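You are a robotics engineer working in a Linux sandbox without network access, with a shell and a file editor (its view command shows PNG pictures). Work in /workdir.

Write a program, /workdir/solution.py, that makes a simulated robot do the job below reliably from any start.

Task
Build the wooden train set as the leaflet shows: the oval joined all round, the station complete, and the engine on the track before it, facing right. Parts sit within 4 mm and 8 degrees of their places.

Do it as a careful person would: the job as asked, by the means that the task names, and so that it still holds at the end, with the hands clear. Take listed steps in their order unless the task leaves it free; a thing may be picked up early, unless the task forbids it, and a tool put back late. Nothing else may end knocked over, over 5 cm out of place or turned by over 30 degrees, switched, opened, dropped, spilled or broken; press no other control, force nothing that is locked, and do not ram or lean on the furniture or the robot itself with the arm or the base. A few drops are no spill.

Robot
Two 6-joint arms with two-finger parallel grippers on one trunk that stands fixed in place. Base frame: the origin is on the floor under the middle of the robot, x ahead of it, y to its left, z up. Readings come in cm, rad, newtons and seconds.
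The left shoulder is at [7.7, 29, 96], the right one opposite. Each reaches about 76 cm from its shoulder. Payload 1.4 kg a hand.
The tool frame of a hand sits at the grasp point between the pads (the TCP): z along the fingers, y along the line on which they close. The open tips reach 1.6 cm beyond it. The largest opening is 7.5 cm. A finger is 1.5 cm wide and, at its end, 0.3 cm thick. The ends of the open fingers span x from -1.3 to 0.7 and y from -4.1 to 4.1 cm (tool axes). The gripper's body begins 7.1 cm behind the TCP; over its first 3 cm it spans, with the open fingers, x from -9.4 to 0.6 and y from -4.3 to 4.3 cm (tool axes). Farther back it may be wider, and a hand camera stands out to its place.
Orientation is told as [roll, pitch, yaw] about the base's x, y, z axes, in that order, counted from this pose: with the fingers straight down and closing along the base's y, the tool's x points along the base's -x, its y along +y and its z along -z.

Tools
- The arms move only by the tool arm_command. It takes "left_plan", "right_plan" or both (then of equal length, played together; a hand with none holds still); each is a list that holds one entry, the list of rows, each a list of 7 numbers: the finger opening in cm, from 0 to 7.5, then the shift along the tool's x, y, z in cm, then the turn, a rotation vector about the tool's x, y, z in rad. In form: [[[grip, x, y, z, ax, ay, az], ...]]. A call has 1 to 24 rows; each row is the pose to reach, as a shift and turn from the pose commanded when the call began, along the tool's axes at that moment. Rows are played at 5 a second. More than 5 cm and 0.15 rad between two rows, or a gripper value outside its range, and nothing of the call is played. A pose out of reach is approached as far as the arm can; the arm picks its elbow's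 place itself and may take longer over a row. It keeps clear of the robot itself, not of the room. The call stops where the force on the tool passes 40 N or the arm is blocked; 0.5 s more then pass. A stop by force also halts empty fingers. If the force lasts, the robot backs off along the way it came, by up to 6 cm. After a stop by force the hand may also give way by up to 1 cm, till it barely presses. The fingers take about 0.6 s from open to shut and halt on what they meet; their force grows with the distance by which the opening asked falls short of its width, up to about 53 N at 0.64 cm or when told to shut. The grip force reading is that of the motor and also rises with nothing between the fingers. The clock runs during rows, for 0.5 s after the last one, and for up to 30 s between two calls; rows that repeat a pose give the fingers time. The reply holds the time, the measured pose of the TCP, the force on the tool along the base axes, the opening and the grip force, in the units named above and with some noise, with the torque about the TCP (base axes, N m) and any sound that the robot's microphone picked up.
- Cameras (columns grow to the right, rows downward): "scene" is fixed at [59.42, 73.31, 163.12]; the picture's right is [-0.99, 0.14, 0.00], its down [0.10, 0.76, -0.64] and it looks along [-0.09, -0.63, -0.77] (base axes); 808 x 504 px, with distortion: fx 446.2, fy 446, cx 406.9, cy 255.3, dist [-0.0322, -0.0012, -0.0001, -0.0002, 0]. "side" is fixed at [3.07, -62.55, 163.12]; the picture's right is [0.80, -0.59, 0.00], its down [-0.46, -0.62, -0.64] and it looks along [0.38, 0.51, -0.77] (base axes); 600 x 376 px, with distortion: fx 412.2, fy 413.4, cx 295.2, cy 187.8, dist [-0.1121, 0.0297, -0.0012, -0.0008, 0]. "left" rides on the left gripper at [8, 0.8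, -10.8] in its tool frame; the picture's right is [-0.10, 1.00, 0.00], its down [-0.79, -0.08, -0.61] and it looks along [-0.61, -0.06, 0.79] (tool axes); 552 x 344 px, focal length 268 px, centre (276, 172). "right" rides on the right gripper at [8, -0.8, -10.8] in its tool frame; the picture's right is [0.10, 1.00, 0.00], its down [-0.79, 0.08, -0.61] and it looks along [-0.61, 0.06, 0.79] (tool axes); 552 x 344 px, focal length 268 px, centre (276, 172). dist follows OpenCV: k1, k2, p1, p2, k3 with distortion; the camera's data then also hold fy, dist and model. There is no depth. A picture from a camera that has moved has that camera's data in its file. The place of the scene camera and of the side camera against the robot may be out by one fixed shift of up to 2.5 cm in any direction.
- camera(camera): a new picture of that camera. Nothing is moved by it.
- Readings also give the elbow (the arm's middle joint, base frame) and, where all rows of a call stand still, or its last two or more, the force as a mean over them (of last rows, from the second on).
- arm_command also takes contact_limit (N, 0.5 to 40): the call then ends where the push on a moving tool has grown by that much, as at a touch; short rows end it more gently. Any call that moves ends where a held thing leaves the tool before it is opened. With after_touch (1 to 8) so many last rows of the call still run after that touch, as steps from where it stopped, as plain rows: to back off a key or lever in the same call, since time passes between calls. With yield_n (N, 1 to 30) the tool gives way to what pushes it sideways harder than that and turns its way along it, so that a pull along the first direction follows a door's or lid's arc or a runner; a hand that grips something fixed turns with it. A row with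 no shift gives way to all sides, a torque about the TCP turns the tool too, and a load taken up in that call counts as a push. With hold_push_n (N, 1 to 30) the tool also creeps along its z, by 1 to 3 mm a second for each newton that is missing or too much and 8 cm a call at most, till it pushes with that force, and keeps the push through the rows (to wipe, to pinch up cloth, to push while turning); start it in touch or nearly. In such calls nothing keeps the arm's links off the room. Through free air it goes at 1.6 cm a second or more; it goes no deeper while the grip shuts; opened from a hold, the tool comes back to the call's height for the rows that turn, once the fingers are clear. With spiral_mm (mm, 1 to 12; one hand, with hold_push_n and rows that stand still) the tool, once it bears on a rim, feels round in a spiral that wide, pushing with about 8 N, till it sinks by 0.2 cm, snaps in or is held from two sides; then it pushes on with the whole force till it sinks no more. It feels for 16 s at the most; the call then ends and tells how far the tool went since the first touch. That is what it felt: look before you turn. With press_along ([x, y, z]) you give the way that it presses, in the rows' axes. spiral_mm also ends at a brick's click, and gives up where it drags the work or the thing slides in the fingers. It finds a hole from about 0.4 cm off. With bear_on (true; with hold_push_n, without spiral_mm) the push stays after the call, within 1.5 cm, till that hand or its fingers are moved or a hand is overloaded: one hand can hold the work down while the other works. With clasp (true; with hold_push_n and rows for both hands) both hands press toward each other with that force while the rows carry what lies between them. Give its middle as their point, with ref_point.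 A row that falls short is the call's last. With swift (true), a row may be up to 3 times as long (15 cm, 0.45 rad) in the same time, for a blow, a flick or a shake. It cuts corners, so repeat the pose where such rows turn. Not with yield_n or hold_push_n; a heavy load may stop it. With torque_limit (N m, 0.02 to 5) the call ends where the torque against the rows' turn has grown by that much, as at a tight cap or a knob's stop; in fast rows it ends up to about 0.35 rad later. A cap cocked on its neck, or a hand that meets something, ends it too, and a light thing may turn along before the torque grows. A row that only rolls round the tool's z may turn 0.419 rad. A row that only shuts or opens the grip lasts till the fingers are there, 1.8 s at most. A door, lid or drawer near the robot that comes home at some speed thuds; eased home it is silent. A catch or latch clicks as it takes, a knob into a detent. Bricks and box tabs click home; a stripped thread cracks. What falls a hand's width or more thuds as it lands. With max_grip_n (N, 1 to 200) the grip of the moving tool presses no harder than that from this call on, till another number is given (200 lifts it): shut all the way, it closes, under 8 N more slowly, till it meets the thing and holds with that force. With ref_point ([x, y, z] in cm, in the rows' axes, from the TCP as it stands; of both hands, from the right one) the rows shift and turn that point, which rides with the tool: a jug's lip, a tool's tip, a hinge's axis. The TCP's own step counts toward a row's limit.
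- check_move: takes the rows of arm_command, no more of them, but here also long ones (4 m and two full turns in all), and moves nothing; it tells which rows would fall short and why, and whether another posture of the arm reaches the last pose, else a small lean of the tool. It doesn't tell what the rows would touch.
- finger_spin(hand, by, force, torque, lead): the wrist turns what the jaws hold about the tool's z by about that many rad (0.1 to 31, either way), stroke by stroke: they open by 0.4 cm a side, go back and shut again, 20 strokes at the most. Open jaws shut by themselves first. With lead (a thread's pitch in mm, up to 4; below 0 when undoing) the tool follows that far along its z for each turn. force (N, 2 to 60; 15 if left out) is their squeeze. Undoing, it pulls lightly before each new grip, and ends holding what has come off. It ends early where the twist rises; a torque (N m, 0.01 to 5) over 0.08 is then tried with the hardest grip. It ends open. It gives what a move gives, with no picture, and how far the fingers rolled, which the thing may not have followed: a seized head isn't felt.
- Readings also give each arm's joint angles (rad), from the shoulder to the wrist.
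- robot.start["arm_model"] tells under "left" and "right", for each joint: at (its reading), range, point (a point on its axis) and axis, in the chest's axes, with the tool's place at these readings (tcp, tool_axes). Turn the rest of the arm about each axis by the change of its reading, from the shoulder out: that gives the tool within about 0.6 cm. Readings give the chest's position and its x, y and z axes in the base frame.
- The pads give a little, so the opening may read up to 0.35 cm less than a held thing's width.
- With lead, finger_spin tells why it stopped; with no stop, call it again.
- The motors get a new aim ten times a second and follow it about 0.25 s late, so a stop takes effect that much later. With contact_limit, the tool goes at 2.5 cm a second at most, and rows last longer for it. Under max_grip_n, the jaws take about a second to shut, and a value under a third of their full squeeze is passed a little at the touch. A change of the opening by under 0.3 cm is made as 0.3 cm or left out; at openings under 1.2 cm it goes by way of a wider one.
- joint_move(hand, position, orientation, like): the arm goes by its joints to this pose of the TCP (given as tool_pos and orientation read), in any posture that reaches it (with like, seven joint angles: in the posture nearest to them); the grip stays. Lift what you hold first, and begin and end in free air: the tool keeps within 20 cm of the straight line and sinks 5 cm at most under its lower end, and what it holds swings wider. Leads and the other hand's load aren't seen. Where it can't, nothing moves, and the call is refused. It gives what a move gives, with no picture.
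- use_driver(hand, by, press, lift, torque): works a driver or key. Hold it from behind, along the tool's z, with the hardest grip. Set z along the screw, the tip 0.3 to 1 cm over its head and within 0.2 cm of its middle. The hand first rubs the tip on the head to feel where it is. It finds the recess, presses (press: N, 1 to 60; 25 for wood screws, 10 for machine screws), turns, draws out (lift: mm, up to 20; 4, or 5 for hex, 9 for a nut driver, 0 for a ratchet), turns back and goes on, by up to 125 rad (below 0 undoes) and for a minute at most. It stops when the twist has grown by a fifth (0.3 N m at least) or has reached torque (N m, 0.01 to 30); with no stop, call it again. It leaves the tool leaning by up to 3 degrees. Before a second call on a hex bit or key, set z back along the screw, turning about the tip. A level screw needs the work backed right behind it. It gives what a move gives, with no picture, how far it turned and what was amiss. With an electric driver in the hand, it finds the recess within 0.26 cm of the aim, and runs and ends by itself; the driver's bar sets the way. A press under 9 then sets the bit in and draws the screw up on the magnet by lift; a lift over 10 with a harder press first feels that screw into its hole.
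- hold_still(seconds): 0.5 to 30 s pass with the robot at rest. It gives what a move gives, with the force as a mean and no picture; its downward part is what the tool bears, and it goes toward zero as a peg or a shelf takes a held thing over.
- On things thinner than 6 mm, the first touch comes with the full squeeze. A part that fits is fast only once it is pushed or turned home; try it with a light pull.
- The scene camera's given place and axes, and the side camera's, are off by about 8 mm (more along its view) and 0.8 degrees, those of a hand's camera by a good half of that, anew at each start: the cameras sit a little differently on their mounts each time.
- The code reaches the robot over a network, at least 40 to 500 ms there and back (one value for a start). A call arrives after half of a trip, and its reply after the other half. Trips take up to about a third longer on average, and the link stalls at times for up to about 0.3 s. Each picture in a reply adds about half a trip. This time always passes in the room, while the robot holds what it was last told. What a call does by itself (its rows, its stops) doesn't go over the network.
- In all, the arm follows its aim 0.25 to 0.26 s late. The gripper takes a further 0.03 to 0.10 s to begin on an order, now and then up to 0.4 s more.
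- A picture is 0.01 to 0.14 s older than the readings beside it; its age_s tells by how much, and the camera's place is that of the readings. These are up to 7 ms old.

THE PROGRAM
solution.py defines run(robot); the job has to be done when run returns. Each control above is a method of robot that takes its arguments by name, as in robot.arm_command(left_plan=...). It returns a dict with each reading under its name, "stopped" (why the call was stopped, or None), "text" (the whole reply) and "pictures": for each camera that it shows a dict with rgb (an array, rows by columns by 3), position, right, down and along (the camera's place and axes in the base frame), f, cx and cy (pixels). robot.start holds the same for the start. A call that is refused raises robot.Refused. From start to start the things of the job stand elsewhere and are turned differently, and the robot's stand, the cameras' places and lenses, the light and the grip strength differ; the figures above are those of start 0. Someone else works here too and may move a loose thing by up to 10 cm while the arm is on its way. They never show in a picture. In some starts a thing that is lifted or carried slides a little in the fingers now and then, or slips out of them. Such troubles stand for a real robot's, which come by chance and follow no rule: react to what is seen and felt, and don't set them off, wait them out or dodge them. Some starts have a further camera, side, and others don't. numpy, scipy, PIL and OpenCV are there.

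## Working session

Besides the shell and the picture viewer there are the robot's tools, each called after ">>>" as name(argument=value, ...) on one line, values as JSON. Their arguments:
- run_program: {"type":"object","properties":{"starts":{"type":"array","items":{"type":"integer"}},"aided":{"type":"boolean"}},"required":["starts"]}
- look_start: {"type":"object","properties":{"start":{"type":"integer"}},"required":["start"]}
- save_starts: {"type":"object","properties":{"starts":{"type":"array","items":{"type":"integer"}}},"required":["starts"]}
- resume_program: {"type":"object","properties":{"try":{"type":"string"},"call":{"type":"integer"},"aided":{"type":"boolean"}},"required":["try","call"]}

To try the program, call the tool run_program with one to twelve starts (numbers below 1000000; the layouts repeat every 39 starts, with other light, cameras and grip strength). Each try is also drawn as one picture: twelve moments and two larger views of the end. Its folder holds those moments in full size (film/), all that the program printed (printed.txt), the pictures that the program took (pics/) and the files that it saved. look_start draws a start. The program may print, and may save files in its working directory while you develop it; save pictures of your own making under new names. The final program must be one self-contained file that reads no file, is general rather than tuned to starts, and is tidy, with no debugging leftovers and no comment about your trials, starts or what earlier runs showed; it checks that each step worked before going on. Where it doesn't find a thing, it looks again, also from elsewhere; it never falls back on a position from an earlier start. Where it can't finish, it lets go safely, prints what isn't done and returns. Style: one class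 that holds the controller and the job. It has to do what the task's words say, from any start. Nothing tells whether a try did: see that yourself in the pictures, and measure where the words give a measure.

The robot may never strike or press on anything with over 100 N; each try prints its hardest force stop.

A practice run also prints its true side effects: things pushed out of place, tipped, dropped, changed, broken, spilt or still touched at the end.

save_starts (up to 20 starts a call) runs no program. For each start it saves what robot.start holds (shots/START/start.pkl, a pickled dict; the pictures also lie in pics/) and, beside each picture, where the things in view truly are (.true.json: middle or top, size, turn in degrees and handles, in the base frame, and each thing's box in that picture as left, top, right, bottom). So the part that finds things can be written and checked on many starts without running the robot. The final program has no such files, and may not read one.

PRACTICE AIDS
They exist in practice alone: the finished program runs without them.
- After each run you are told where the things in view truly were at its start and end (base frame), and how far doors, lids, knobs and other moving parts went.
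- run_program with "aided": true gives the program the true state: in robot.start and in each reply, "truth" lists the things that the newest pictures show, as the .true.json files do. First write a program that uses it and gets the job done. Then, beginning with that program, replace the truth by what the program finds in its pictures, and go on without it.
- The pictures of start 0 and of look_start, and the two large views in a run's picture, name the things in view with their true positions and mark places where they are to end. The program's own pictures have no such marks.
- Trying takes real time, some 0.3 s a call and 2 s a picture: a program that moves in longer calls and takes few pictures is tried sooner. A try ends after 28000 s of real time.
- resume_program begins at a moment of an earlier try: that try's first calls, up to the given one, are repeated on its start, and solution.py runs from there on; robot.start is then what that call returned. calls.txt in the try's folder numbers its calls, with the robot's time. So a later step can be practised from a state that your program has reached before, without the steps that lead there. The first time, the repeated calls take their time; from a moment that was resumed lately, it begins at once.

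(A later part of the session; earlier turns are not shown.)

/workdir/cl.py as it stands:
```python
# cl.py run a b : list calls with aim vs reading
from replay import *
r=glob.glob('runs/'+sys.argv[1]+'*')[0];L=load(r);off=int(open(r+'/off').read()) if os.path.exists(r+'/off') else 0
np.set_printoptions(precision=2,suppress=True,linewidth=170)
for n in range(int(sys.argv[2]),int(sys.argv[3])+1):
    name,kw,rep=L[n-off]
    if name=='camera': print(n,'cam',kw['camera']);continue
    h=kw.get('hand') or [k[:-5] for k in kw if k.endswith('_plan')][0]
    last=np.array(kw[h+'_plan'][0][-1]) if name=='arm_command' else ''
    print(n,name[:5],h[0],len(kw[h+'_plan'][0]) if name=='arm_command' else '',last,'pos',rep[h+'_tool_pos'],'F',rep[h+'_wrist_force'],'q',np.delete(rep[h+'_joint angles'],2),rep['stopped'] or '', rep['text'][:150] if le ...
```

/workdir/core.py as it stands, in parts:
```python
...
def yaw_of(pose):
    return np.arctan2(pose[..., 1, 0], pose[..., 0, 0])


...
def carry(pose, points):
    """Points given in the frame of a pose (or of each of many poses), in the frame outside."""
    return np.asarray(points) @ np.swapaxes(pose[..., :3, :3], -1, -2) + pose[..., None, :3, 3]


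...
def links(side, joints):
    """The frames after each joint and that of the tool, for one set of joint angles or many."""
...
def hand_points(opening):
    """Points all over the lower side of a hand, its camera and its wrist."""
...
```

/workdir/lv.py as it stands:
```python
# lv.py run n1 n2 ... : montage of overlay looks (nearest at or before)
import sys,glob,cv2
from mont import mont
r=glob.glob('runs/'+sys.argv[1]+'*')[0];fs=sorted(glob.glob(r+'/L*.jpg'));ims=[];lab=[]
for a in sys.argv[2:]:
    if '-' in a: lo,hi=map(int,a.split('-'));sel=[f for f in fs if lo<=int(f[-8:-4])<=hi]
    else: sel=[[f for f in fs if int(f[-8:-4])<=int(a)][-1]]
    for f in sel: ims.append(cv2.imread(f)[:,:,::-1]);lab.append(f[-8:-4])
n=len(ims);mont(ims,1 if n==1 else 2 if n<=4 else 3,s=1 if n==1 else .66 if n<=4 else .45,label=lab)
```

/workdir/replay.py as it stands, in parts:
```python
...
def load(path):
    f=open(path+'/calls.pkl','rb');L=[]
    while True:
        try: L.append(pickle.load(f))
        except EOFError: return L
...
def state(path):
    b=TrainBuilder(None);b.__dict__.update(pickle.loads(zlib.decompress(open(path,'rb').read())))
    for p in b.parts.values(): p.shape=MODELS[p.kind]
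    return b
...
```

View /workdir/v/a.png

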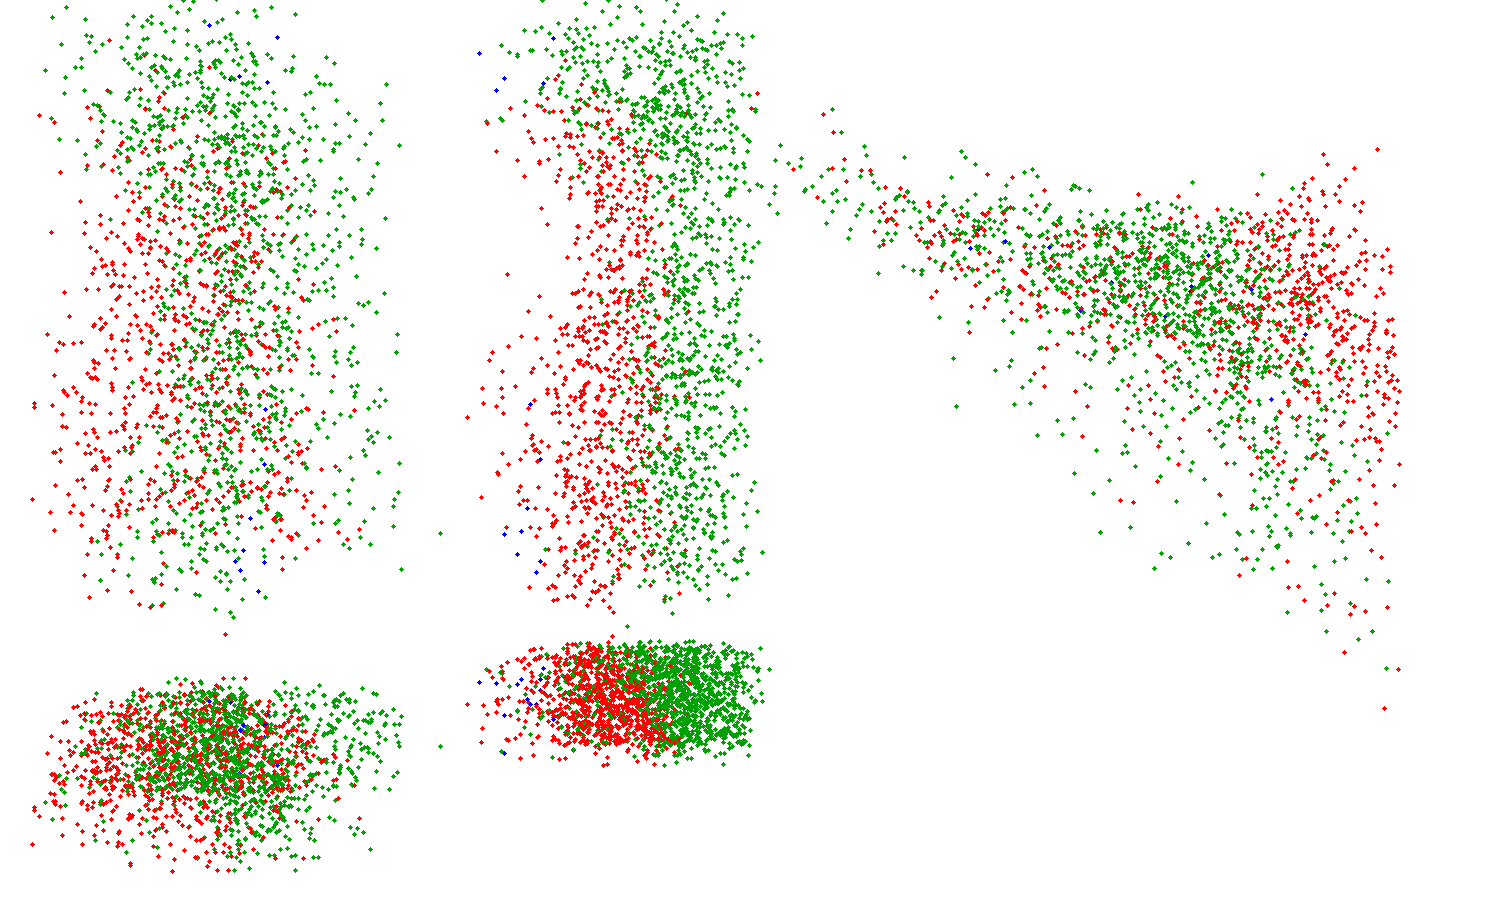

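```bash
cd /workdir && cat > t22.py <<'E'
from replay import *
from scipy.optimize import minimize
D=[d for r in sorted(glob.glob('runs/023*')) for d in pickle.load(open(r+'/chk.pkl','rb')) if 'joint' not in d[3]]
bad=np.array(['body' in d[3] for d in D])
T=np.array([d[1] for d in D]);side=np.array([d[0] for d in D]);Q=np.array([d[2] for d in D])
# candidates: points in tool frame; body: box x<0, |y|<Y, z<Z
best=[]
def dist(P,Y,Z,X=0):
    return np.linalg.norm(np.maximum(0,np.stack([P[...,0]-X,abs(P[...,1])-Y,P[...,2]-Z],-1)),axis=-1)
def score(d):
    o=np.argsort(d);b=bad[o];e=np.cumsum(~b)+(b.sum()-np.cumsum(b));i=e.argmin();return e[i],d[o][i],d[bad].max(),d[~bad].min()
for x in np.arange(-8,6,1.):
  for z in np.arange(-26,0,1.):
    P=carry(T,[[x,0,z]])[:,0]
    for X in (0,8,12):
     for Y in (30,34,38,42):
      for Z in (15,20,25,30,60): best.append((*score(dist(P,Y,Z,X)),x,z,X,Y,Z))
best.sort();print(len(D),bad.sum());[print(np.round(b,1)) for b in best[:6]]
_,t,_,_,x,z,X,Y,Z=best[0];P=carry(T,[[x,0,z]])[:,0];d=dist(P,Y,Z,X)
im=np.full((900,1400,3),255,'u1')
for i in range(len(D)):
    c=(255,0,0) if bad[i] else (0,160,0)
    cv2.circle(im,(int(50+abs(P[i,1])*20),int(450-(d[i]-t)*40)),3,c,-1)
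cv2.imwrite('v/a.png',im[:,:,::-1])
E
python3 t22.py
```

```text
1987 800
[159.   11.3  16.9   7.2  -3.  -10.   12.   38.   15. ]
[160.   11.3  16.7   7.4  -3.  -11.   12.   38.   15. ]
[160.   15.1  19.9   9.9  -3.  -11.    8.   38.   15. ]
[161.   10.7  17.    6.   -2.   -9.   12.   38.   15. ]
[161.   15.9  19.4  10.3  -3.  -14.    8.   38.   15. ]
[162.   11.2  15.8   6.5  -2.  -11.   12.   38.   15. ]
```

View /workdir/v/a.png

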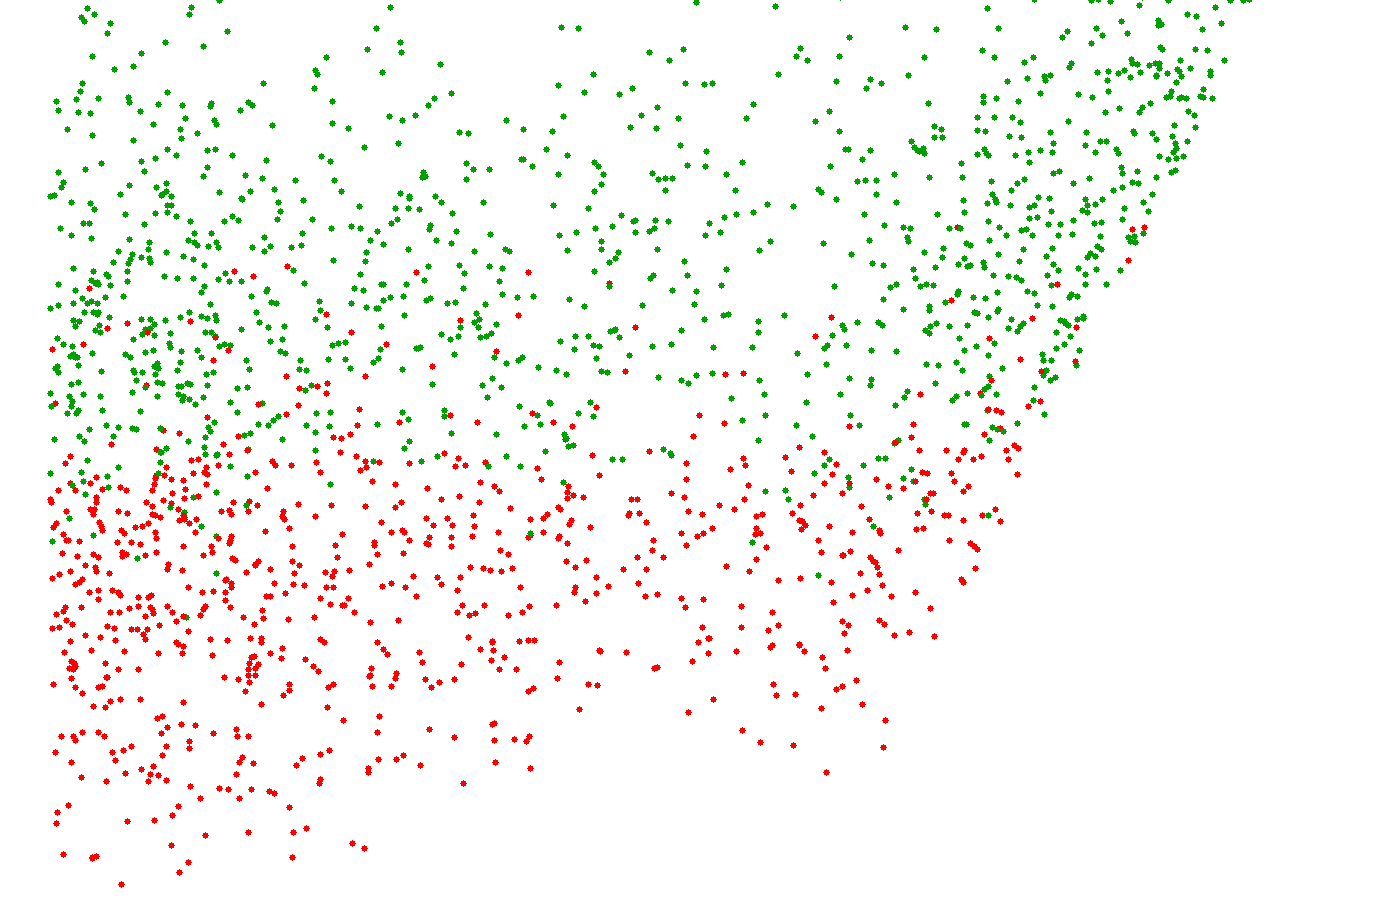

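```bash
cd /workdir && cat > t22.py <<'E'
from replay import *
from scipy.optimize import minimize
D=[d for r in sorted(glob.glob('runs/023*')) for d in pickle.load(open(r+'/chk.pkl','rb')) if 'joint' not in d[3] and 'another' not in d[3]]
bad=np.array(['body' in d[3] for d in D])
T=np.array([d[1] for d in D]);side=np.array([d[0] for d in D]);Q=np.array([d[2] for d in D])
def room(p,soft=0):
    X,Y,Z=p[:3];S=p[3:].reshape(-1,4);C=np.vstack([S[:,:3],S[:,:3]*[1,-1,1]]);r=np.r_[S[:,3],S[:,3]]
    P=carry(T,C);v=np.stack([P[...,0]-X,abs(P[...,1])-Y,P[...,2]-Z],-1)
    d=np.linalg.norm(np.maximum(v,0),axis=-1)+np.minimum(v.max(-1),0)-r
    return -soft*np.log(np.exp(-d/soft).sum(1)) if soft else d.min(1)
def loss(p,s):
    d=room(p,s);return np.minimum(np.logaddexp(0,np.where(bad,d,-d)/s),6).sum()
for S in ([(-4.4,0,-14,6),(6,0,-11,3),(-4.4,3,-8,4)],[(-4.4,0,-16,6),(6,0,-11,3),(-4.4,3,-8,4),(0,0,0,4)]):
    p=np.r_[14,40,20,np.ravel(S)]
    for s in (1,.5,.25): p=minimize(loss,p,args=(s,),method='BFGS',options=dict(maxiter=120)).x
    d=room(p);print(np.round(p[:3],1),np.round(p[3:].reshape(-1,4),1).tolist(),'err',((d<0)!=bad).sum(),'worst bad',np.sort(d[bad])[-12:].round(1),'worst ok',np.sort(d[~bad])[:6].round(1))
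E
python3 t22.py
```

```text
[14.1 40.9 11.3] [[-3.8, 2.1, -8.6, 7.9], [8.9, -1.1, -12.7, 2.8], [-0.8, 3.4, -1.8, 4.6]] err 63 worst bad [0.8 0.8 0.9 1.6 2.1 2.2 2.2 2.5 2.5 2.6 3.4 3.6] worst ok [-0.9 -0.8 -0.8 -0.7 -0.6 -0.5]
[14.6 41.4 11.6] [[-9.0, 4.8, -8.0, 3.2], [8.9, -1.2, -12.5, 2.2], [-2.3, 3.0, -6.2, 5.7], [-0.7, -3.3, -1.2, 3.6]] err 48 worst bad [0.8 0.9 1.  1.9 2.1 2.2 2.2 2.4 2.6 2.7 3.1 3.5] worst ok [-1.  -0.9 -0.6 -0.5 -0.4 -0.3]
```

```bash
cd /workdir && cat >> t22.py <<'E'
np.set_printoptions(precision=2,suppress=True,linewidth=170)
for i in np.where(bad&(d>.6))[0]: print(round(d[i],1),T[i,:3,3]*[1,side[i],1],Q[i],D[i][3][70:125])
H=hand_points(5.4);P=carry(T,H);res=[]
for X in np.arange(13,19,.5):
  for Y in np.arange(40,47,1.):
    for Z in np.arange(11,19,1.):
        hit=((P[...,0]<X)&(abs(P[...,1])<Y)&(P[...,2]<Z)).any(1);res.append(((hit!=bad).sum(),(bad&~hit).sum(),X,Y,Z))
res.sort();print(res[:5]);res.sort(key=lambda r:r[0]+8*r[1]);print(res[:5])
E
python3 t22.py | tail -22; python3 cl.py 022_start1 405 424 | cut -c1-200
```

```text
[14.1 40.9 11.3] [[-3.8, 2.1, -8.6, 7.9], [8.9, -1.1, -12.7, 2.8], [-0.8, 3.4, -1.8, 4.6]] err 63 worst bad [0.8 0.8 0.9 1.6 2.1 2.2 2.2 2.5 2.5 2.6 3.4 3.6] worst ok [-0.9 -0.8 -0.8 -0.7 -0.6 -0.5]
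[14.6 41.4 11.6] [[-9.0, 4.8, -8.0, 3.2], [8.9, -1.2, -12.5, 2.2], [-2.3, 3.0, -6.2, 5.7], [-0.7, -3.3, -1.2, 3.6]] err 48 worst bad [0.8 0.9 1.  1.9 2.1 2.2 2.2 2.4 2.6 2.7 3.1 3.5] worst ok [-1.  -0.9 -0.6 -0.5 -0.4 -0.3]
1.0 [24.13 26.29  8.91] [ 0.29 -0.56  2.89  0.27  1.74  0.28] 's body; short by 9.2 cm and 0.279 rad; no clear postur
2.7 [20.23 32.43 12.33] [-0.16 -0.42  2.61  0.78  1.55 -0.12] 's body; short by 3.2 cm and 0.052 rad; no clear postur
2.1 [19.71 26.04 12.52] [ 0.25 -0.44  2.61  0.8   1.62  0.31] t's body; short by 8.0 cm and 0.087 rad; no clear postu
2.2 [20.25 21.17 13.82] [ 0.57 -0.54  2.62  0.72  1.64  0.18] 's body; short by 9.3 cm and 0.227 rad; no clear postur
2.4 [23.28 38.64 10.84] [-0.41 -0.58  2.82  0.35  1.67  0.16] 's body; short by 4.0 cm and 0.314 rad; no clear postur
0.6 [20.94 44.91 11.62] [-0.93 -0.7   2.92  0.19  1.31 -0.28] 's body; short by 1.3 cm and 0.105 rad; no clear postur
2.2 [20.04 42.59 12.19] [-0.74 -0.4   2.62  0.58  1.52 -0.13] 's body; short by 1.7 cm and 0.105 rad; no clear postur
3.1 [22.   32.24  7.83] [-0.12 -0.21  2.69  0.49  1.54 -0.16] t's body; short by 2.4 cm and 0.035 rad; no clear postu
0.9 [19.25 20.85 11.8 ] [ 0.54 -0.14  2.46  0.82  1.57  0.25] t's body; short by 8.7 cm and 0.105 rad; no clear postu
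2.6 [20.73 29.34 11.34] [ 0.08 -0.18  2.51  0.81  1.57 -0.11] 's body; short by 2.5 cm and 0.035 rad; no clear postur
3.5 [21.64 33.57 12.2 ] [-0.22 -0.34  2.57  0.74  1.56 -0.05] 's body; short by 2.6 cm and 0.052 rad; no clear postur
1.9 [20.93 24.18 11.51] [ 0.37 -0.54  2.72  0.62  1.58  0.02] t's body; short by 7.6 cm and 0.192 rad; no clear postu
0.8 [22.79 45.91 13.43] [-0.96 -0.69  2.9   0.12  1.21 -0.32] t's body; short by 0.3 cm and 0.035 rad; no clear postu
[(np.int64(92), np.int64(36), np.float64(17.0), np.float64(43.0), np.float64(12.0)), (np.int64(102), np.int64(33), np.float64(17.0), np.float64(44.0), np.float64(12.0)), (np.int64(102), np.int64(52), np.float64(17.0), np.float64(42.0), np.float64(12.0)), (np.int64(104), np.int64(24), np.float64(17.5), np.float64(43.0), np.float64(12.0)), (np.int64(105), np.int64(60), np.float64(17.0), np.float64(41.0), np.float64(12.0))]
[(np.int64(170), np.int64(9), np.float64(17.5), np.float64(45.0), np.float64(13.0)), (np.int64(162), np.int64(11), np.float64(17.5), np.float64(44.0), np.float64(13.0)), (np.int64(179), np.int64(10), np.float64(17.0), np.float64(44.0), np.float64(14.0)), (np.int64(164), np.int64(12), np.float64(17.0), np.float64(43.0), np.float64(14.0)), (np.int64(149), np.int64(14), np.float64(17.5), np.float64(43.0), np.float64(13.0))]
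405 arm_c r 6 [ 0.    0.03  0.08 -0.07 -0.   -0.   -0.  ] pos [32.56, -0.51, 84.93] F [0.7, 0.4, 0.6] q [ 1.1   0.32  2.29 -0.12  2.42  0.79]  
406 cam right
407 arm_c r 6 [ 0.    0.12 -0.04 -0.06  0.    0.   -0.  ] pos [32.49, -0.53, 84.95] F [-0.6, -0.1, 2.4] q [ 1.11  0.32  2.29 -0.13  2.42  0.79]  
408 cam right
409 arm_c r 6 [ 0.   -0.02  0.17 -0.1  -0.   -0.    0.  ] pos [32.49, -0.53, 84.96] F [0.4, 0.2, 1.3] q [ 1.11  0.32  2.29 -0.13  2.42  0.79]  
410 cam right
411 arm_c r 6 [ 0.    0.07 -0.07 -0.02  0.   -0.   -0.  ] pos [32.5, -0.66, 84.97] F [-0.5, 0.1, 2.4] q [ 1.1   0.31  2.29 -0.13  2.42  0.79]  
412 cam right
413 arm_c r 6 [ 0.   -0.03 -0.02  0.04  0.   -0.    0.  ] pos [32.43, -0.86, 85.04] F [1.5, 1.9, -1.2] q [ 1.1   0.3   2.29 -0.11  2.42  0.79]  
414 arm_c r 1 [ 0.   -2.07  0.06 -1.12 -0.   -0.    0.  ] pos [32.46, -1.0, 87.43] F [1.1, 2.3, -2.4] q [ 1.1   0.23  2.26 -0.02  2.42  0.78]  
415 joint r   pos [32.49, -1.03, 87.38] F [-1.6, -2.9, -0.1] q [ 1.1   0.24  2.26 -0.02  2.42  0.78]  
416 cam right
417 arm_c r 3 [ 0.    2.66  0.24  1.59 -0.   -0.   -0.01] pos [32.48, -0.74, 86.35] F [-0.4, 1.0, 0.6] q [ 1.1   0.27  2.27 -0.07  2.42  0.77]  
418 cam right
419 arm_c r 2 [ 0.    1.45  0.17  0.7  -0.   -0.   -0.  ] pos [32.48, -0.74, 86.34] F [1.2, -0.1, 0.3] q [ 1.1   0.27  2.27 -0.07  2.42  0.77]  
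420 cam right
421 arm_c r 5 [ 0.    1.02  0.06  0.67 -0.   -0.    0.  ] pos [32.47, -0.68, 85.62] F [-0.6, 0.9, 2.5] q [ 1.11  0.29  2.28 -0.1   2.42  0.77]  
422 arm_c r 1 [ 0.   -2.08  0.04 -1.12 -0.   -0.    0.  ] pos [32.54, -0.7, 87.67] F [0.2, -0.8, -2.2] q [1.1  0.24 2.24 0.   2.42 0.77]  
423 joint r   pos [32.57, -0.73, 87.62] F [-0.2, -0.7, -1.0] q [ 1.1   0.24  2.25 -0.    2.42  0.77]  
424 cam right
```

```bash
cd /workdir && cat > t22.py <<'E'
from replay import *
from scipy.optimize import minimize
np.set_printoptions(precision=2,suppress=True,linewidth=170)
D=[d for r in sorted(glob.glob('runs/023*')) for d in pickle.load(open(r+'/chk.pkl','rb')) if 'joint' not in d[3]]
bad=np.array(['body' in d[3] for d in D]);an=np.array(['another' in d[3] for d in D])
T=np.array([d[1] for d in D]);side=np.array([d[0] for d in D]);Q=np.array([d[2] for d in D])
F=[links(d[0],d[2]) for d in D];A=np.array([f[1][:3,3] for f in F]);B=np.array([f[2][:3,3] for f in F])
def room(p,soft=0):
    X,Y,Z,R,f=p[:5];S=p[5:].reshape(-1,4);C=np.vstack([S[:,:3],S[:,:3]*[1,-1,1]]);r=np.r_[S[:,3],S[:,3]]
    P=carry(T,C);v=np.stack([P[...,0]-X,abs(P[...,1])-Y,P[...,2]-Z],-1)
    d=np.linalg.norm(np.maximum(v,0),axis=-1)+np.minimum(v.max(-1),0)-r
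    e=np.linalg.norm(P-(A+[0,0,f])[:,None],axis=-1)-r-R
    d=np.c_[d,e]
    return -soft*np.log(np.exp(-d/soft).sum(1)) if soft else d.min(1)
def loss(p,s):
    d=room(p,s);return np.minimum(np.logaddexp(0,np.where(bad,d,-d)/s),8)[~an].sum()
for S in ([(-9,4.8,-8,3.2),(8.9,1.2,-12.5,2.2),(-2.3,3,-6.2,5.7),(-.7,3.3,-1.2,3.6)],):
    p=np.r_[14.6,41.4,11.6,4,0,np.ravel(S)]
    for s in (.5,.25): p=minimize(loss,p,args=(s,),method='BFGS',options=dict(maxiter=120)).x
    d=room(p);print(np.round(p[:5],1),np.round(p[5:].reshape(-1,4),1).tolist(),'err',((d<0)!=bad).sum(),'worst bad',np.sort(d[bad])[-12:].round(1),'worst ok',np.sort(d[~bad])[:6].round(1))
for i in np.where(bad&(d>.6))[0]: print(round(d[i],1),T[i,:3,3]*[1,side[i],1],Q[i],D[i][3][70:125])
E
python3 t22.py
```

```text
[14.5 41.5 11.4  3.5  1.2] [[-8.8, 4.6, -8.1, 3.5], [8.7, 0.6, -12.9, 2.8], [-2.2, 3.0, -5.8, 5.7], [-0.5, 3.7, -0.8, 3.3]] err 80 worst bad [1.4 1.5 1.6 1.7 1.8 1.9 2.  2.3 2.4 2.7 2.7 3.1] worst ok [-1.1 -0.9 -0.6 -0.4 -0.4 -0.4]
1.0 [24.13 26.29  8.91] [ 0.29 -0.56  2.89  0.27  1.74  0.28] 's body; short by 9.2 cm and 0.279 rad; no clear postur
0.6 [31.7  30.22  6.34] [ 0.2  -0.06  2.86 -0.3   2.03  0.53] 's body; short by 2.9 cm and 0.14 rad; another posture 
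1.0 [19.85 13.89 13.56] [0.84 0.03 2.22 0.89 1.57 0.08] 's body; short by 0.4 cm and 0.017 rad; another posture
0.7 [22.61 27.17 11.68] [ 0.68 -0.49  2.77  0.71  2.33  1.34] 's body; short by 10.0 cm and 0.628 rad; another postur
1.8 [30.89 17.77  3.35] [0.82 0.41 2.41 0.33 2.44 1.58] t's body; short by 8.5 cm and 0.314 rad; another postur
1.9 [23.65 13.03 12.93] [ 0.75 -0.54  2.82  0.1   1.53 -0.04] 's body; short by 13.2 cm and 0.506 rad; another postur
0.6 [20.94 44.91 11.62] [-0.93 -0.7   2.92  0.19  1.31 -0.28] 's body; short by 1.3 cm and 0.105 rad; no clear postur
2.7 [32.08 22.07  3.7 ] [0.66 0.31 2.58 0.03 2.42 1.27] t's body; short by 7.0 cm and 0.297 rad; another postur
1.2 [32.07 48.4   7.14] [-0.64  0.1   2.8  -0.63  1.5  -0.06] 's body; short by 3.0 cm and 0.175 rad; another posture
1.0 [21.15  5.18 10.19] [1.16 0.02 2.42 0.33 2.   0.81] 's body; short by 22.1 cm and 0.367 rad; another postur
3.1 [22.78 27.49 12.69] [ 0.42 -0.56  2.7   0.71  2.06  1.01] t's body; short by 7.9 cm and 0.419 rad; another postur
1.6 [29.69 -8.27  2.52] [1.12 1.01 1.2  1.12 2.1  1.93] t's body; short by 8.0 cm and 0.14 rad; another posture
1.5 [30.86 24.32  1.66] [ 0.61  0.36  2.7  -0.18  2.41  1.21] t's body; short by 8.6 cm and 0.367 rad; another postur
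0.7 [17.79 16.28 13.9 ] [ 1.44 -0.27  2.58  0.95  2.44  1.73] 's body; short by 18.3 cm and 0.628 rad; another postur
2.3 [22.62 13.84 13.27] [ 0.76 -0.63  2.84  0.17  1.54 -0.03] 's body; short by 13.2 cm and 0.506 rad; another postur
2.4 [15.87 56.8   1.66] [-0.94  0.39  2.79 -0.66  2.23  0.71] 's body; short by 9.2 cm and 0.698 rad; another posture
1.7 [23.95 38.97 13.35] [ 0.01 -0.57  2.79  0.48  2.36  0.99] 's body; short by 3.7 cm and 0.663 rad; another posture
1.0 [33.22 25.7   4.85] [ 0.39  0.14  2.89 -0.63  2.09  0.5 ] t's body; short by 5.8 cm and 0.227 rad; another postur
2.0 [28.79 20.69  3.09] [0.73 0.36 2.46 0.43 2.33 1.72] t's body; short by 6.9 cm and 0.314 rad; another postur
0.8 [22.79 45.91 13.43] [-0.96 -0.69  2.9   0.12  1.21 -0.32] t's body; short by 0.3 cm and 0.035 rad; no clear postu
2.7 [32.32 15.55  4.77] [0.84 0.4  2.33 0.37 2.44 1.51] t's body; short by 7.2 cm and 0.262 rad; another postur
1.4 [24.44 51.47  7.05] [-0.71 -0.02  2.79 -0.33  1.92  0.39] t's body; short by 2.2 cm and 0.175 rad; another postur
```

```bash
cd /workdir && sed -n '/^\[252/,/^\[323/p' runs/022_start9/log.txt | cut -c1-120 | head -30; python3 lv.py 022_start9 255-296
```

```text
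[252 t=378] step 7 curve [ 49.7  -14.47] 2.53 True
  [260] grip curve l d=[-0.7  0.3 -0.7] rot=[ 0.3  0.2 -0.1] q=0.90 w=5.36
  [263] lifted curve l d=[-0.1  0.1 -0.2] rot=[ 0.1  0.1 -2. ] q=0.83 w=3.95
  [267] hover curve l d=[-3.   0.6 15.5] rot=[-0.1  0.7 -0.1] q=0.89 w=3.95
  [269] home curve l d=[-1.   0.8  4.2] rot=[-0.1  0.3 -0. ] q=0.85 w=3.95
  [269] settle curve l d=[-1.4  0.6  4.2] rot=[-0.1  0.2  0.1] q=0.85 w=3.95
  [271] settle curve l d=[-0.4  0.3  0.2] rot=[-0.  -0.   0.1] q=0.81 w=3.95
  [274] after curve l d=[-0.7  0.6  0.1] rot=[0.  0.  0.1] q=0.89 w=5.05
[274 t=407] doubt 4 [44.14 -5.07  0.  ]
[277 t=414] doubt 4 [44.14 -5.07  0.  ]
[280 t=422] step 4 curve [43.43 29.82] 1.69 True
  [288] grip curve l d=[ 1.4 -0.3  0.3] rot=[ 0.  -0.3 -0.1] q=0.99 w=5.36
  [291] lifted curve l d=[-0.  -0.1  0.6] rot=[ 0.3 -0.1 -1.6] q=0.98 w=3.91
  [296] hover curve l d=[-2.9  0.5 18.9] rot=[ 0.2  0.5 -0.1] q=0.92 w=3.91
  [298] hover curve l d=[-1.5 -0.7 12. ] rot=[-0.3 -0.  -0.2] q=0.93 w=3.91
  [300] hover curve l d=[-0.3 -0.3 11.6] rot=[-0.1  0.2 -0.1] q=0.90 w=3.91
  [302] hover curve l d=[ 1.2  0.4 11.8] rot=[-0.1 -0.   0. ] q=0.92 w=3.91
  [304] hover curve l d=[-0.1  0.9 11.8] rot=[-0.   0.1 -0. ] q=0.91 w=3.91
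  [306] hover curve l d=[-0.6  2.1 12. ] rot=[-0.1  0.1  0.2] q=0.96 w=3.91
  [308] hover curve l d=[ 1.2 -0.6 12.1] rot=[-0.2  0.   0.1] q=0.92 w=3.91
  [310] hover curve l d=[ 1.6  0.6 12. ] rot=[-0.1  0.2 -4.3] q=0.92 w=3.91
  [312] hover curve l d=[ 0.1 -0.1 11.9] rot=[-0.1  0.1 -0.8] q=0.94 w=3.91
  [314] hover curve l d=[ 0.4 -0.1 11.9] rot=[-0.1  0.  -0.1] q=0.92 w=3.91
  [316] hover curve l d=[ 0.3 -1.3 12.2] rot=[-0.2 -0.2 -0.1] q=0.92 w=3.91
  [318] hover curve l d=[-0.3 -0.7 11.8] rot=[-0.1 -0.  -0.2] q=0.93 w=3.91
Trying again: the curve does not go into its seat
[323 t=493] step 4 curve [43.63 -5.37] 1.35 True
```

View /workdir/v/a.png

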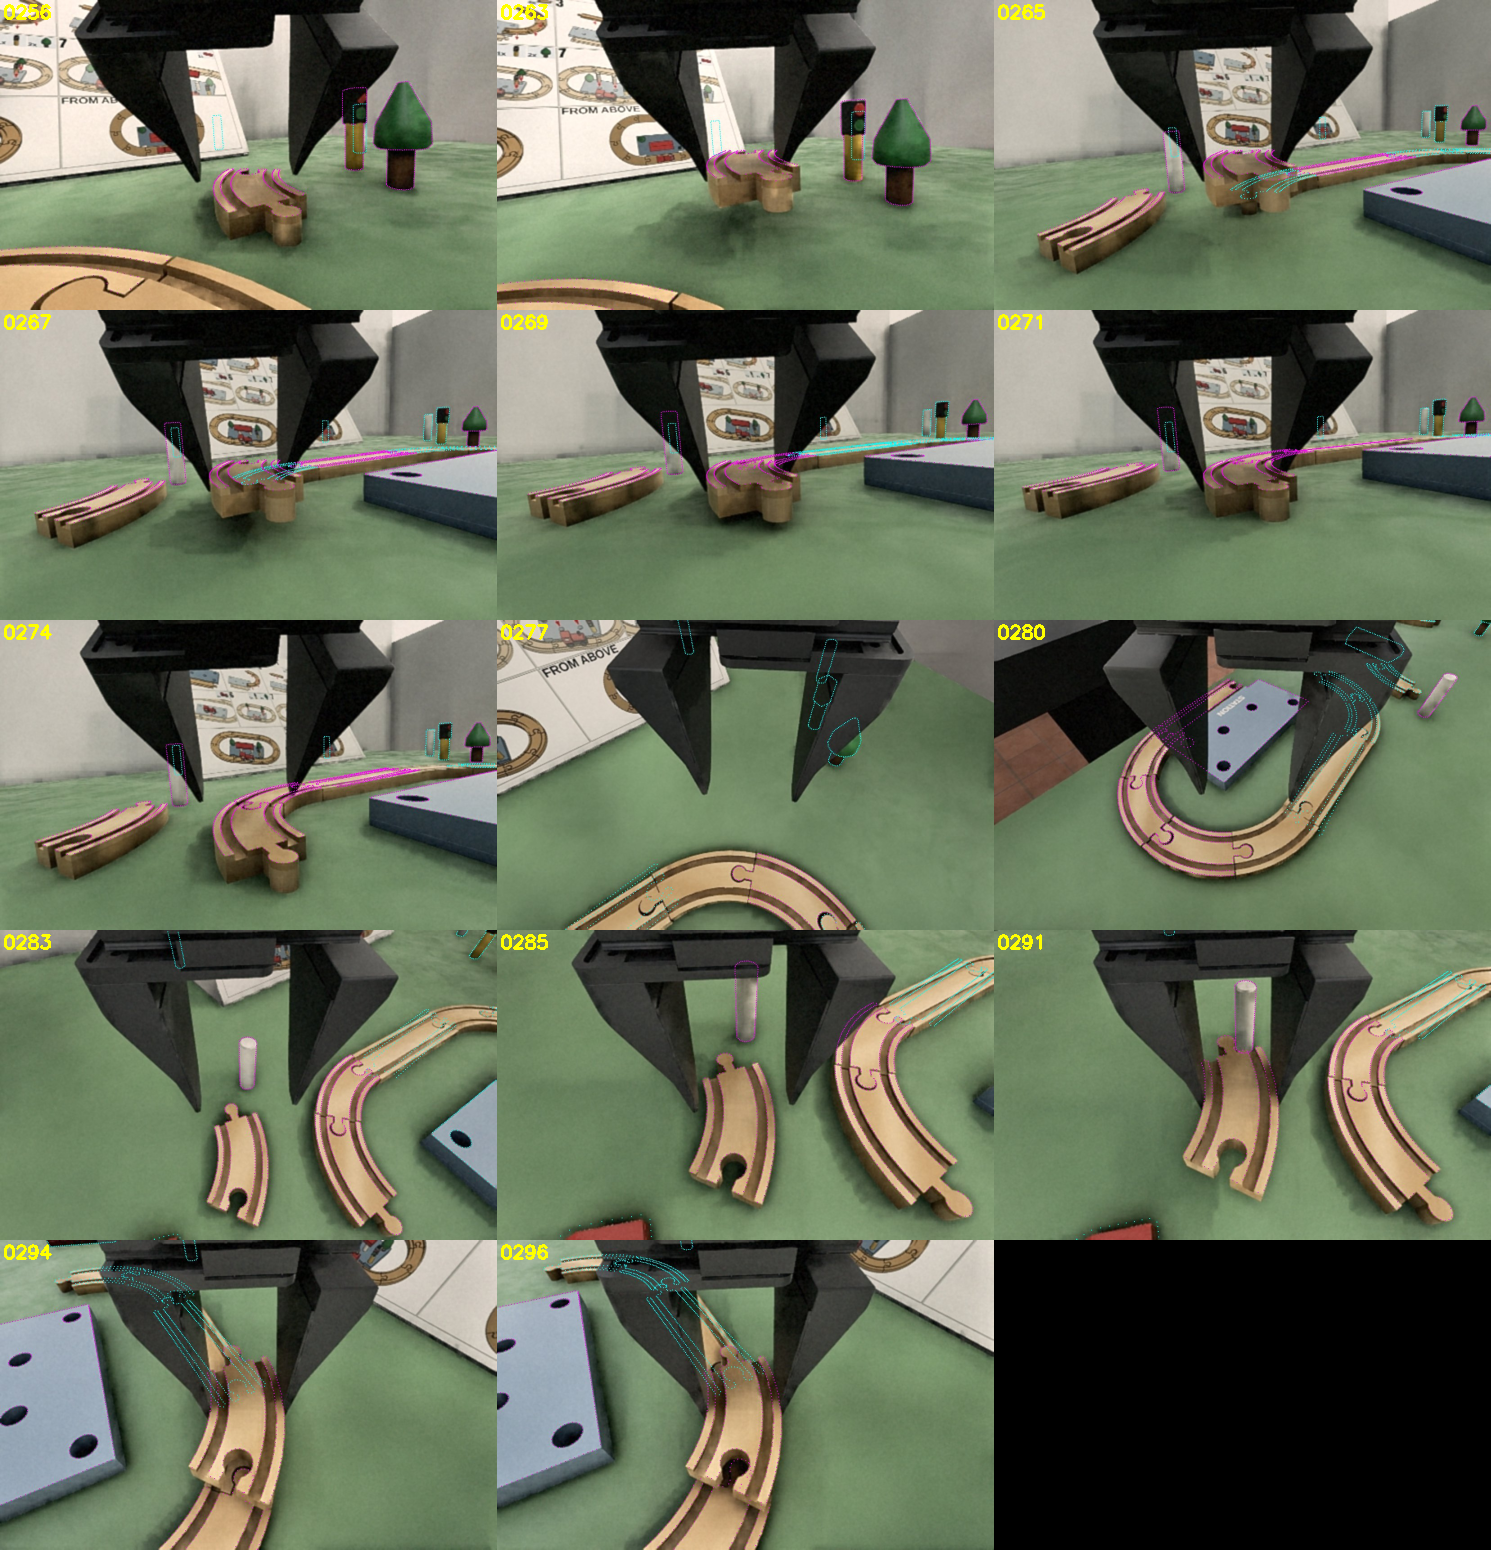

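```bash
cd /workdir && grep -v -E "search|settle|grip |lifted|hover curve|home curve|after curve" runs/022_start2/log.txt | cut -c1-130 | head -70; echo; grep -v -E "hover|settle|grip |lifted|home|after" runs/022_start0/log.txt | head -14 | cut -c1-130;python3 lv.py 022_start0 208-224
```

```text
[28 t=54] aside curve [ 37.01 -19.03] 1.5
  [42] down curve r d=[-0.8 -1.2  0.8] rot=[0.  0.  0.1] q=0.92 w=3.98
[45 t=81] aside curve [ 30.14 -13.44] 1.9
  [58] down curve r d=[-0.7  0.5  0.3] rot=[-0.1 -0.  -0.2] q=0.93 w=3.98
[61 t=107] step 0 station [35.84  8.67] 0.41 True
  [74] down station l d=[ 0.  -0.2  0.2] rot=[-0.  -0.1 -0.1] q=0.99 w=4.3
[77 t=133] step 1 curve [ 28.39 -46.29] 1.05 True
Trying again: the curve is not where it was expected
[91 t=156] step 1 curve [ 28.3  -46.21] 0.61 True
[104 t=173] step 2 curve [ 46.59 -17.19] 0.35 True
[125 t=207] step 3 curve [ 48.75 -47.91] 0.49 True
[150 t=245] step 4 curve [ 55.06 -16.22] 1.26 True
[172 t=278] step 5 straight [ 39.68 -33.72] 0.46 True
  [186] hover straight r d=[-1.7 -1.  14.4] rot=[-0.2  0.4 -0. ] q=0.98 w=3.91
  [188] hover straight r d=[-1.7  1.  11.6] rot=[-0.1  0.   0.1] q=0.98 w=3.91
  [190] home straight r d=[-0.6 -0.6  4.1] rot=[-0. -0.  0.] q=0.98 w=3.91
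  [195] after straight r d=[ 0.1 -0.9  0.1] rot=[ 0. -0.  0.] q=1.00 w=5.0
[195 t=313] step 6 curve [28.1  26.75] 0.47 True
[218 t=350] step 7 curve [49.11 45.91] 0.4 True
[241 t=383] step 8 curve [35.71 39.15] 0.74 True
[274 t=429] step 9 curve [45.9  31.04] 1.49 True
[300 t=475] END sta 0.0/0.0/0, cur 1.1/-0.0/0, cur 1.0/-0.0/1, cur 2.0/-0.0/0, cur 0.9/0.0/0, str 0.8/0.0/0, cur 0.4/0.0/0, cur 0.
[300 t=475] step 10 engine [23.42 54.36] 1.29 False
  [314] down engine l d=[-1.2 -1.1 -1.2] rot=[-0.2  0.  -0.1] q=0.93 w=2.72
[317 t=505] step 10 engine [28.07 54.04] 0.49 True
  [332] hover engine l d=[-0.8  1.7  7.6] rot=[0.3 0.2 0.1] q=0.86 w=2.72
  [334] home engine l d=[-0.   0.3 -0.8] rot=[0.  0.1 0. ] q=0.82 w=2.72
  [337] after engine l d=[-0.   0.6 -0.7] rot=[ 0.6  0.  -0. ] q=0.88 w=3.82
[340 t=550] lamps [ 0.   -0.17 -1.62 -0.69]
[342 t=554] lamps [ 0.   -0.17 -1.62 -1.5 ]
[345 t=561] lamps [ 0.   -0.85 -2.13 -1.5 ]
[348 t=568] lamps [ 0.   -0.85 -2.13 -1.96]
[348 t=568] step 11 signal [ 53.09 -33.32] 1.6 True
  [364] hover signal r d=[-1.3  0.7 16.8] rot=[-0.2  0.2  0. ] q=0.88 w=1.4
  [366] home signal r d=[-0.5 -0.2  6. ] rot=[ 0.  -0.  -0.1] q=0.69 w=1.4
  [369] after signal r d=[-0.5  0.  -0.7] rot=[0.  0.1 0.2] q=0.98 w=2.5
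[369 t=604] step 12 tree [37.36 23.7 ] 0.3 True
Trying again: the tree is not where it was expected
[383 t=625] step 12 tree [37.25 23.64] 0.17 True
  [387] hover tree l d=[ 0.2  1.7 19.2] rot=[0.3 0.1 0. ] q=0.86 w=3.08
  [389] home tree l d=[0.7 0.9 4.3] rot=[ 0.3 -0.  -0. ] q=0.90 w=3.08
  [392] after tree l d=[ 1.3  1.  -0.4] rot=[ 0.6 -0.4 -0. ] q=0.70 w=4.19
[392 t=640] step 13 tree [ 36.09 -42.17] 0.33 True
  [406] hover tree r d=[-1.6 -1.3 17.6] rot=[-0.2  0.1 -0. ] q=0.88 w=3.1
  [408] home tree r d=[-0.3 -0.7  7.2] rot=[-0.2 -0.   0. ] q=0.97 w=3.1
  [411] after tree r d=[ 1.  -1.3 -0.3] rot=[-0.8 -0.3  0. ] q=0.72 w=4.19
[411 t=670] step 14 post [ 40.91 -46.68] 0.4 True
  [426] hover post r d=[-0.9  0.3 18.1] rot=[-0.1  0.1 -0. ] q=1.00 w=1.37
  [428] home post r d=[ 0.1 -0.5  7.1] rot=[-0.  -0.1 -0. ] q=1.00 w=1.37
  [431] after post r d=[ 0.2  0.1 -0.1] rot=[ 0.1 -0.1 -0. ] q=1.00 w=2.47
[431 t=700] doubt 11 [ 29.62 -13.42   0.51]
[433 t=704] doubt 11 [ 29.62 -13.42   0.51]
Trying again: the signal is not to be found
Trying again: the signal is not to be found
Trying again: the signal is not to be found
Trying again: the signal is not to be found
[647 t=1189] END sta 0.0/0.0/0, cur 0.8/0.1/0, cur 0.8/-0.0/0, cur 1.9/-0.1/0, cur 0.8/-0.1/0, str 0.4/-0.1/0, cur 0.5/-0.0/0, cur

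[28 t=42] search ['tree'] [63.17 64.95  1.5 ]
[30 t=47] search ['tree'] [52.15 65.24  1.5 ]
[32 t=49] search ['tree'] [ 79.69 -17.03   1.5 ]
[35 t=57] search ['tree'] [64.26 -9.93  1.5 ]
[37 t=59] search ['tree'] [ 92.33 -23.17   1.5 ]
[39 t=62] search ['tree'] [85.9  47.85  1.5 ]
[42 t=69] step 0 station [39.47  6.35] 0.48 True
  [56] down station l d=[-1.4  0.7  0. ] rot=[0.2 0.2 0. ] q=0.99 w=4.28
[59 t=86] step 1 curve [ 32.72 -17.66] 1.13 True
[84 t=112] step 2 curve [ 43.19 -21.96] 0.84 True
[106 t=134] step 3 curve [ 54.1  -19.76] 0.98 True
[129 t=158] step 4 curve [ 67.03 -24.78] 2.21 True
[152 t=182] step 5 straight [ 40.43 -34.76] 2.46 True
Trying again: the straight is not where it was expected
```

View /workdir/v/a.png

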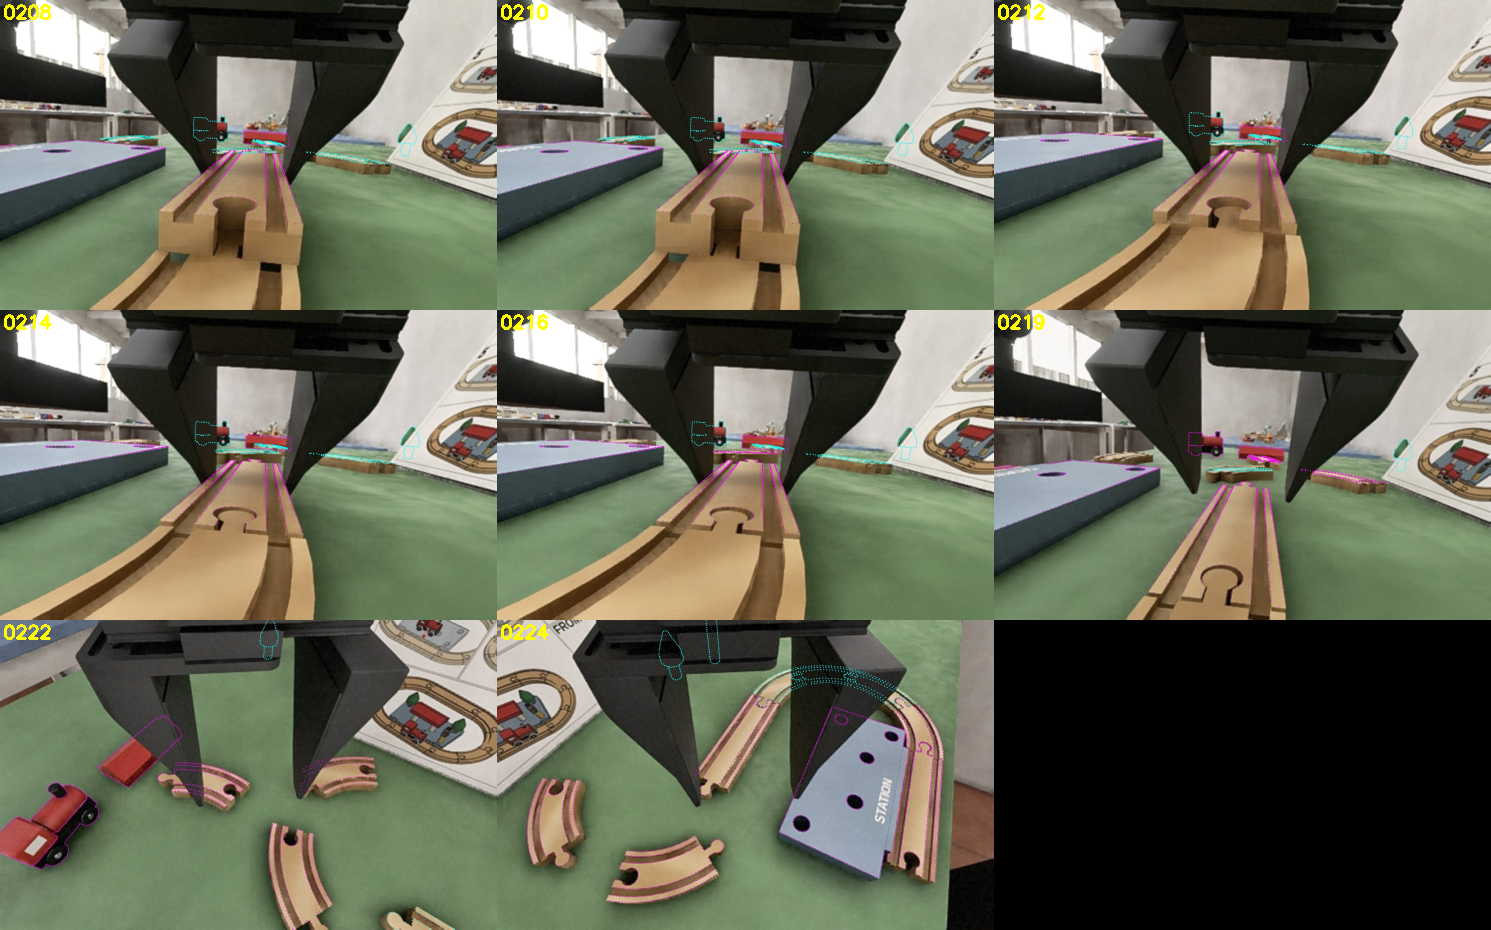

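```bash
cd /workdir && python3 - <<'E'
from replay import *
np.set_printoptions(precision=2,suppress=True,linewidth=170)
b=state('runs/022_start0/S0224.pkl')
for p in b.parts.values(): print(p.kind,p.pose[:3,3],np.degrees([yaw_of(p.pose),np.arccos(p.pose[2,2])]),p.resting,p.sightings,np.sqrt(np.diag(b.covariance)[p.rows]).round(3))
E
python3 lv.py 022_start2 337-349 420-433
```

```text
curve [49.73 23.58 -0.15] [-139.28    3.99] False 18 [0.01 0.01 0.01 0.27 0.36 0.04]
curve [52.47 36.12  0.  ] [107.27   0.01] True 11 [0.   0.   0.01 0.32 0.37 0.01]
station [30.91  6.39  0.  ] [-88.54   0.04] True 40 [0.   0.   0.01 0.22 0.27 0.01]
tree [65.54  0.38 -0.  ] [30.03  0.05] True 19 [0.   0.   0.02 0.24 0.45 0.01]
curve [37.53 -9.92 -0.  ] [-21.03   0.05] True 24 [0.   0.   0.01 0.23 0.3  0.01]
curve [45.16 -9.8  -0.01] [24.09  0.09] True 32 [0.   0.   0.02 0.24 0.35 0.01]
roof [51.51 46.07 -0.  ] [5.67 0.03] True 14 [0.   0.   0.01 0.37 0.37 0.01]
engine [39.87 43.84 -0.  ] [15.7   0.02] True 4 [0.   0.   0.01 0.36 0.31 0.01]
curve [31.9  -4.67  0.  ] [-66.42   0.04] True 22 [0.   0.   0.01 0.22 0.28 0.01]
curve [50.57 -4.28 -0.  ] [68.96  0.02] True 25 [0.   0.   0.02 0.24 0.37 0.01]
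signal [ 52.21 -30.44  -0.  ] [-54.09   0.03] True 20 [0.   0.   0.01 0.29 0.37 0.01]
post [62.55 -5.85  0.01] [25.28  0.04] True 26 [0.   0.   0.04 0.24 0.44 0.01]
post [ 64.48 -46.53   0.  ] [-18.34   0.01] True 6 [0.   0.   0.07 0.38 0.44 0.01]
tree [80.86 46.18 -0.  ] [16.39  0.01] True 3 [0.   0.   0.05 0.39 0.54 0.01]
post [86.34 -9.33  0.  ] [13.64  0.03] True 1 [0.   0.   0.14 0.38 0.57 0.01]
straight [51.04  6.84  0.  ] [91.4   0.04] True 14 [0.   0.   0.01 0.22 0.36 0.01]
curve [62.49 24.37  0.  ] [136.96   0.03] True 7 [0.   0.   0.01 0.27 0.42 0.01]
```

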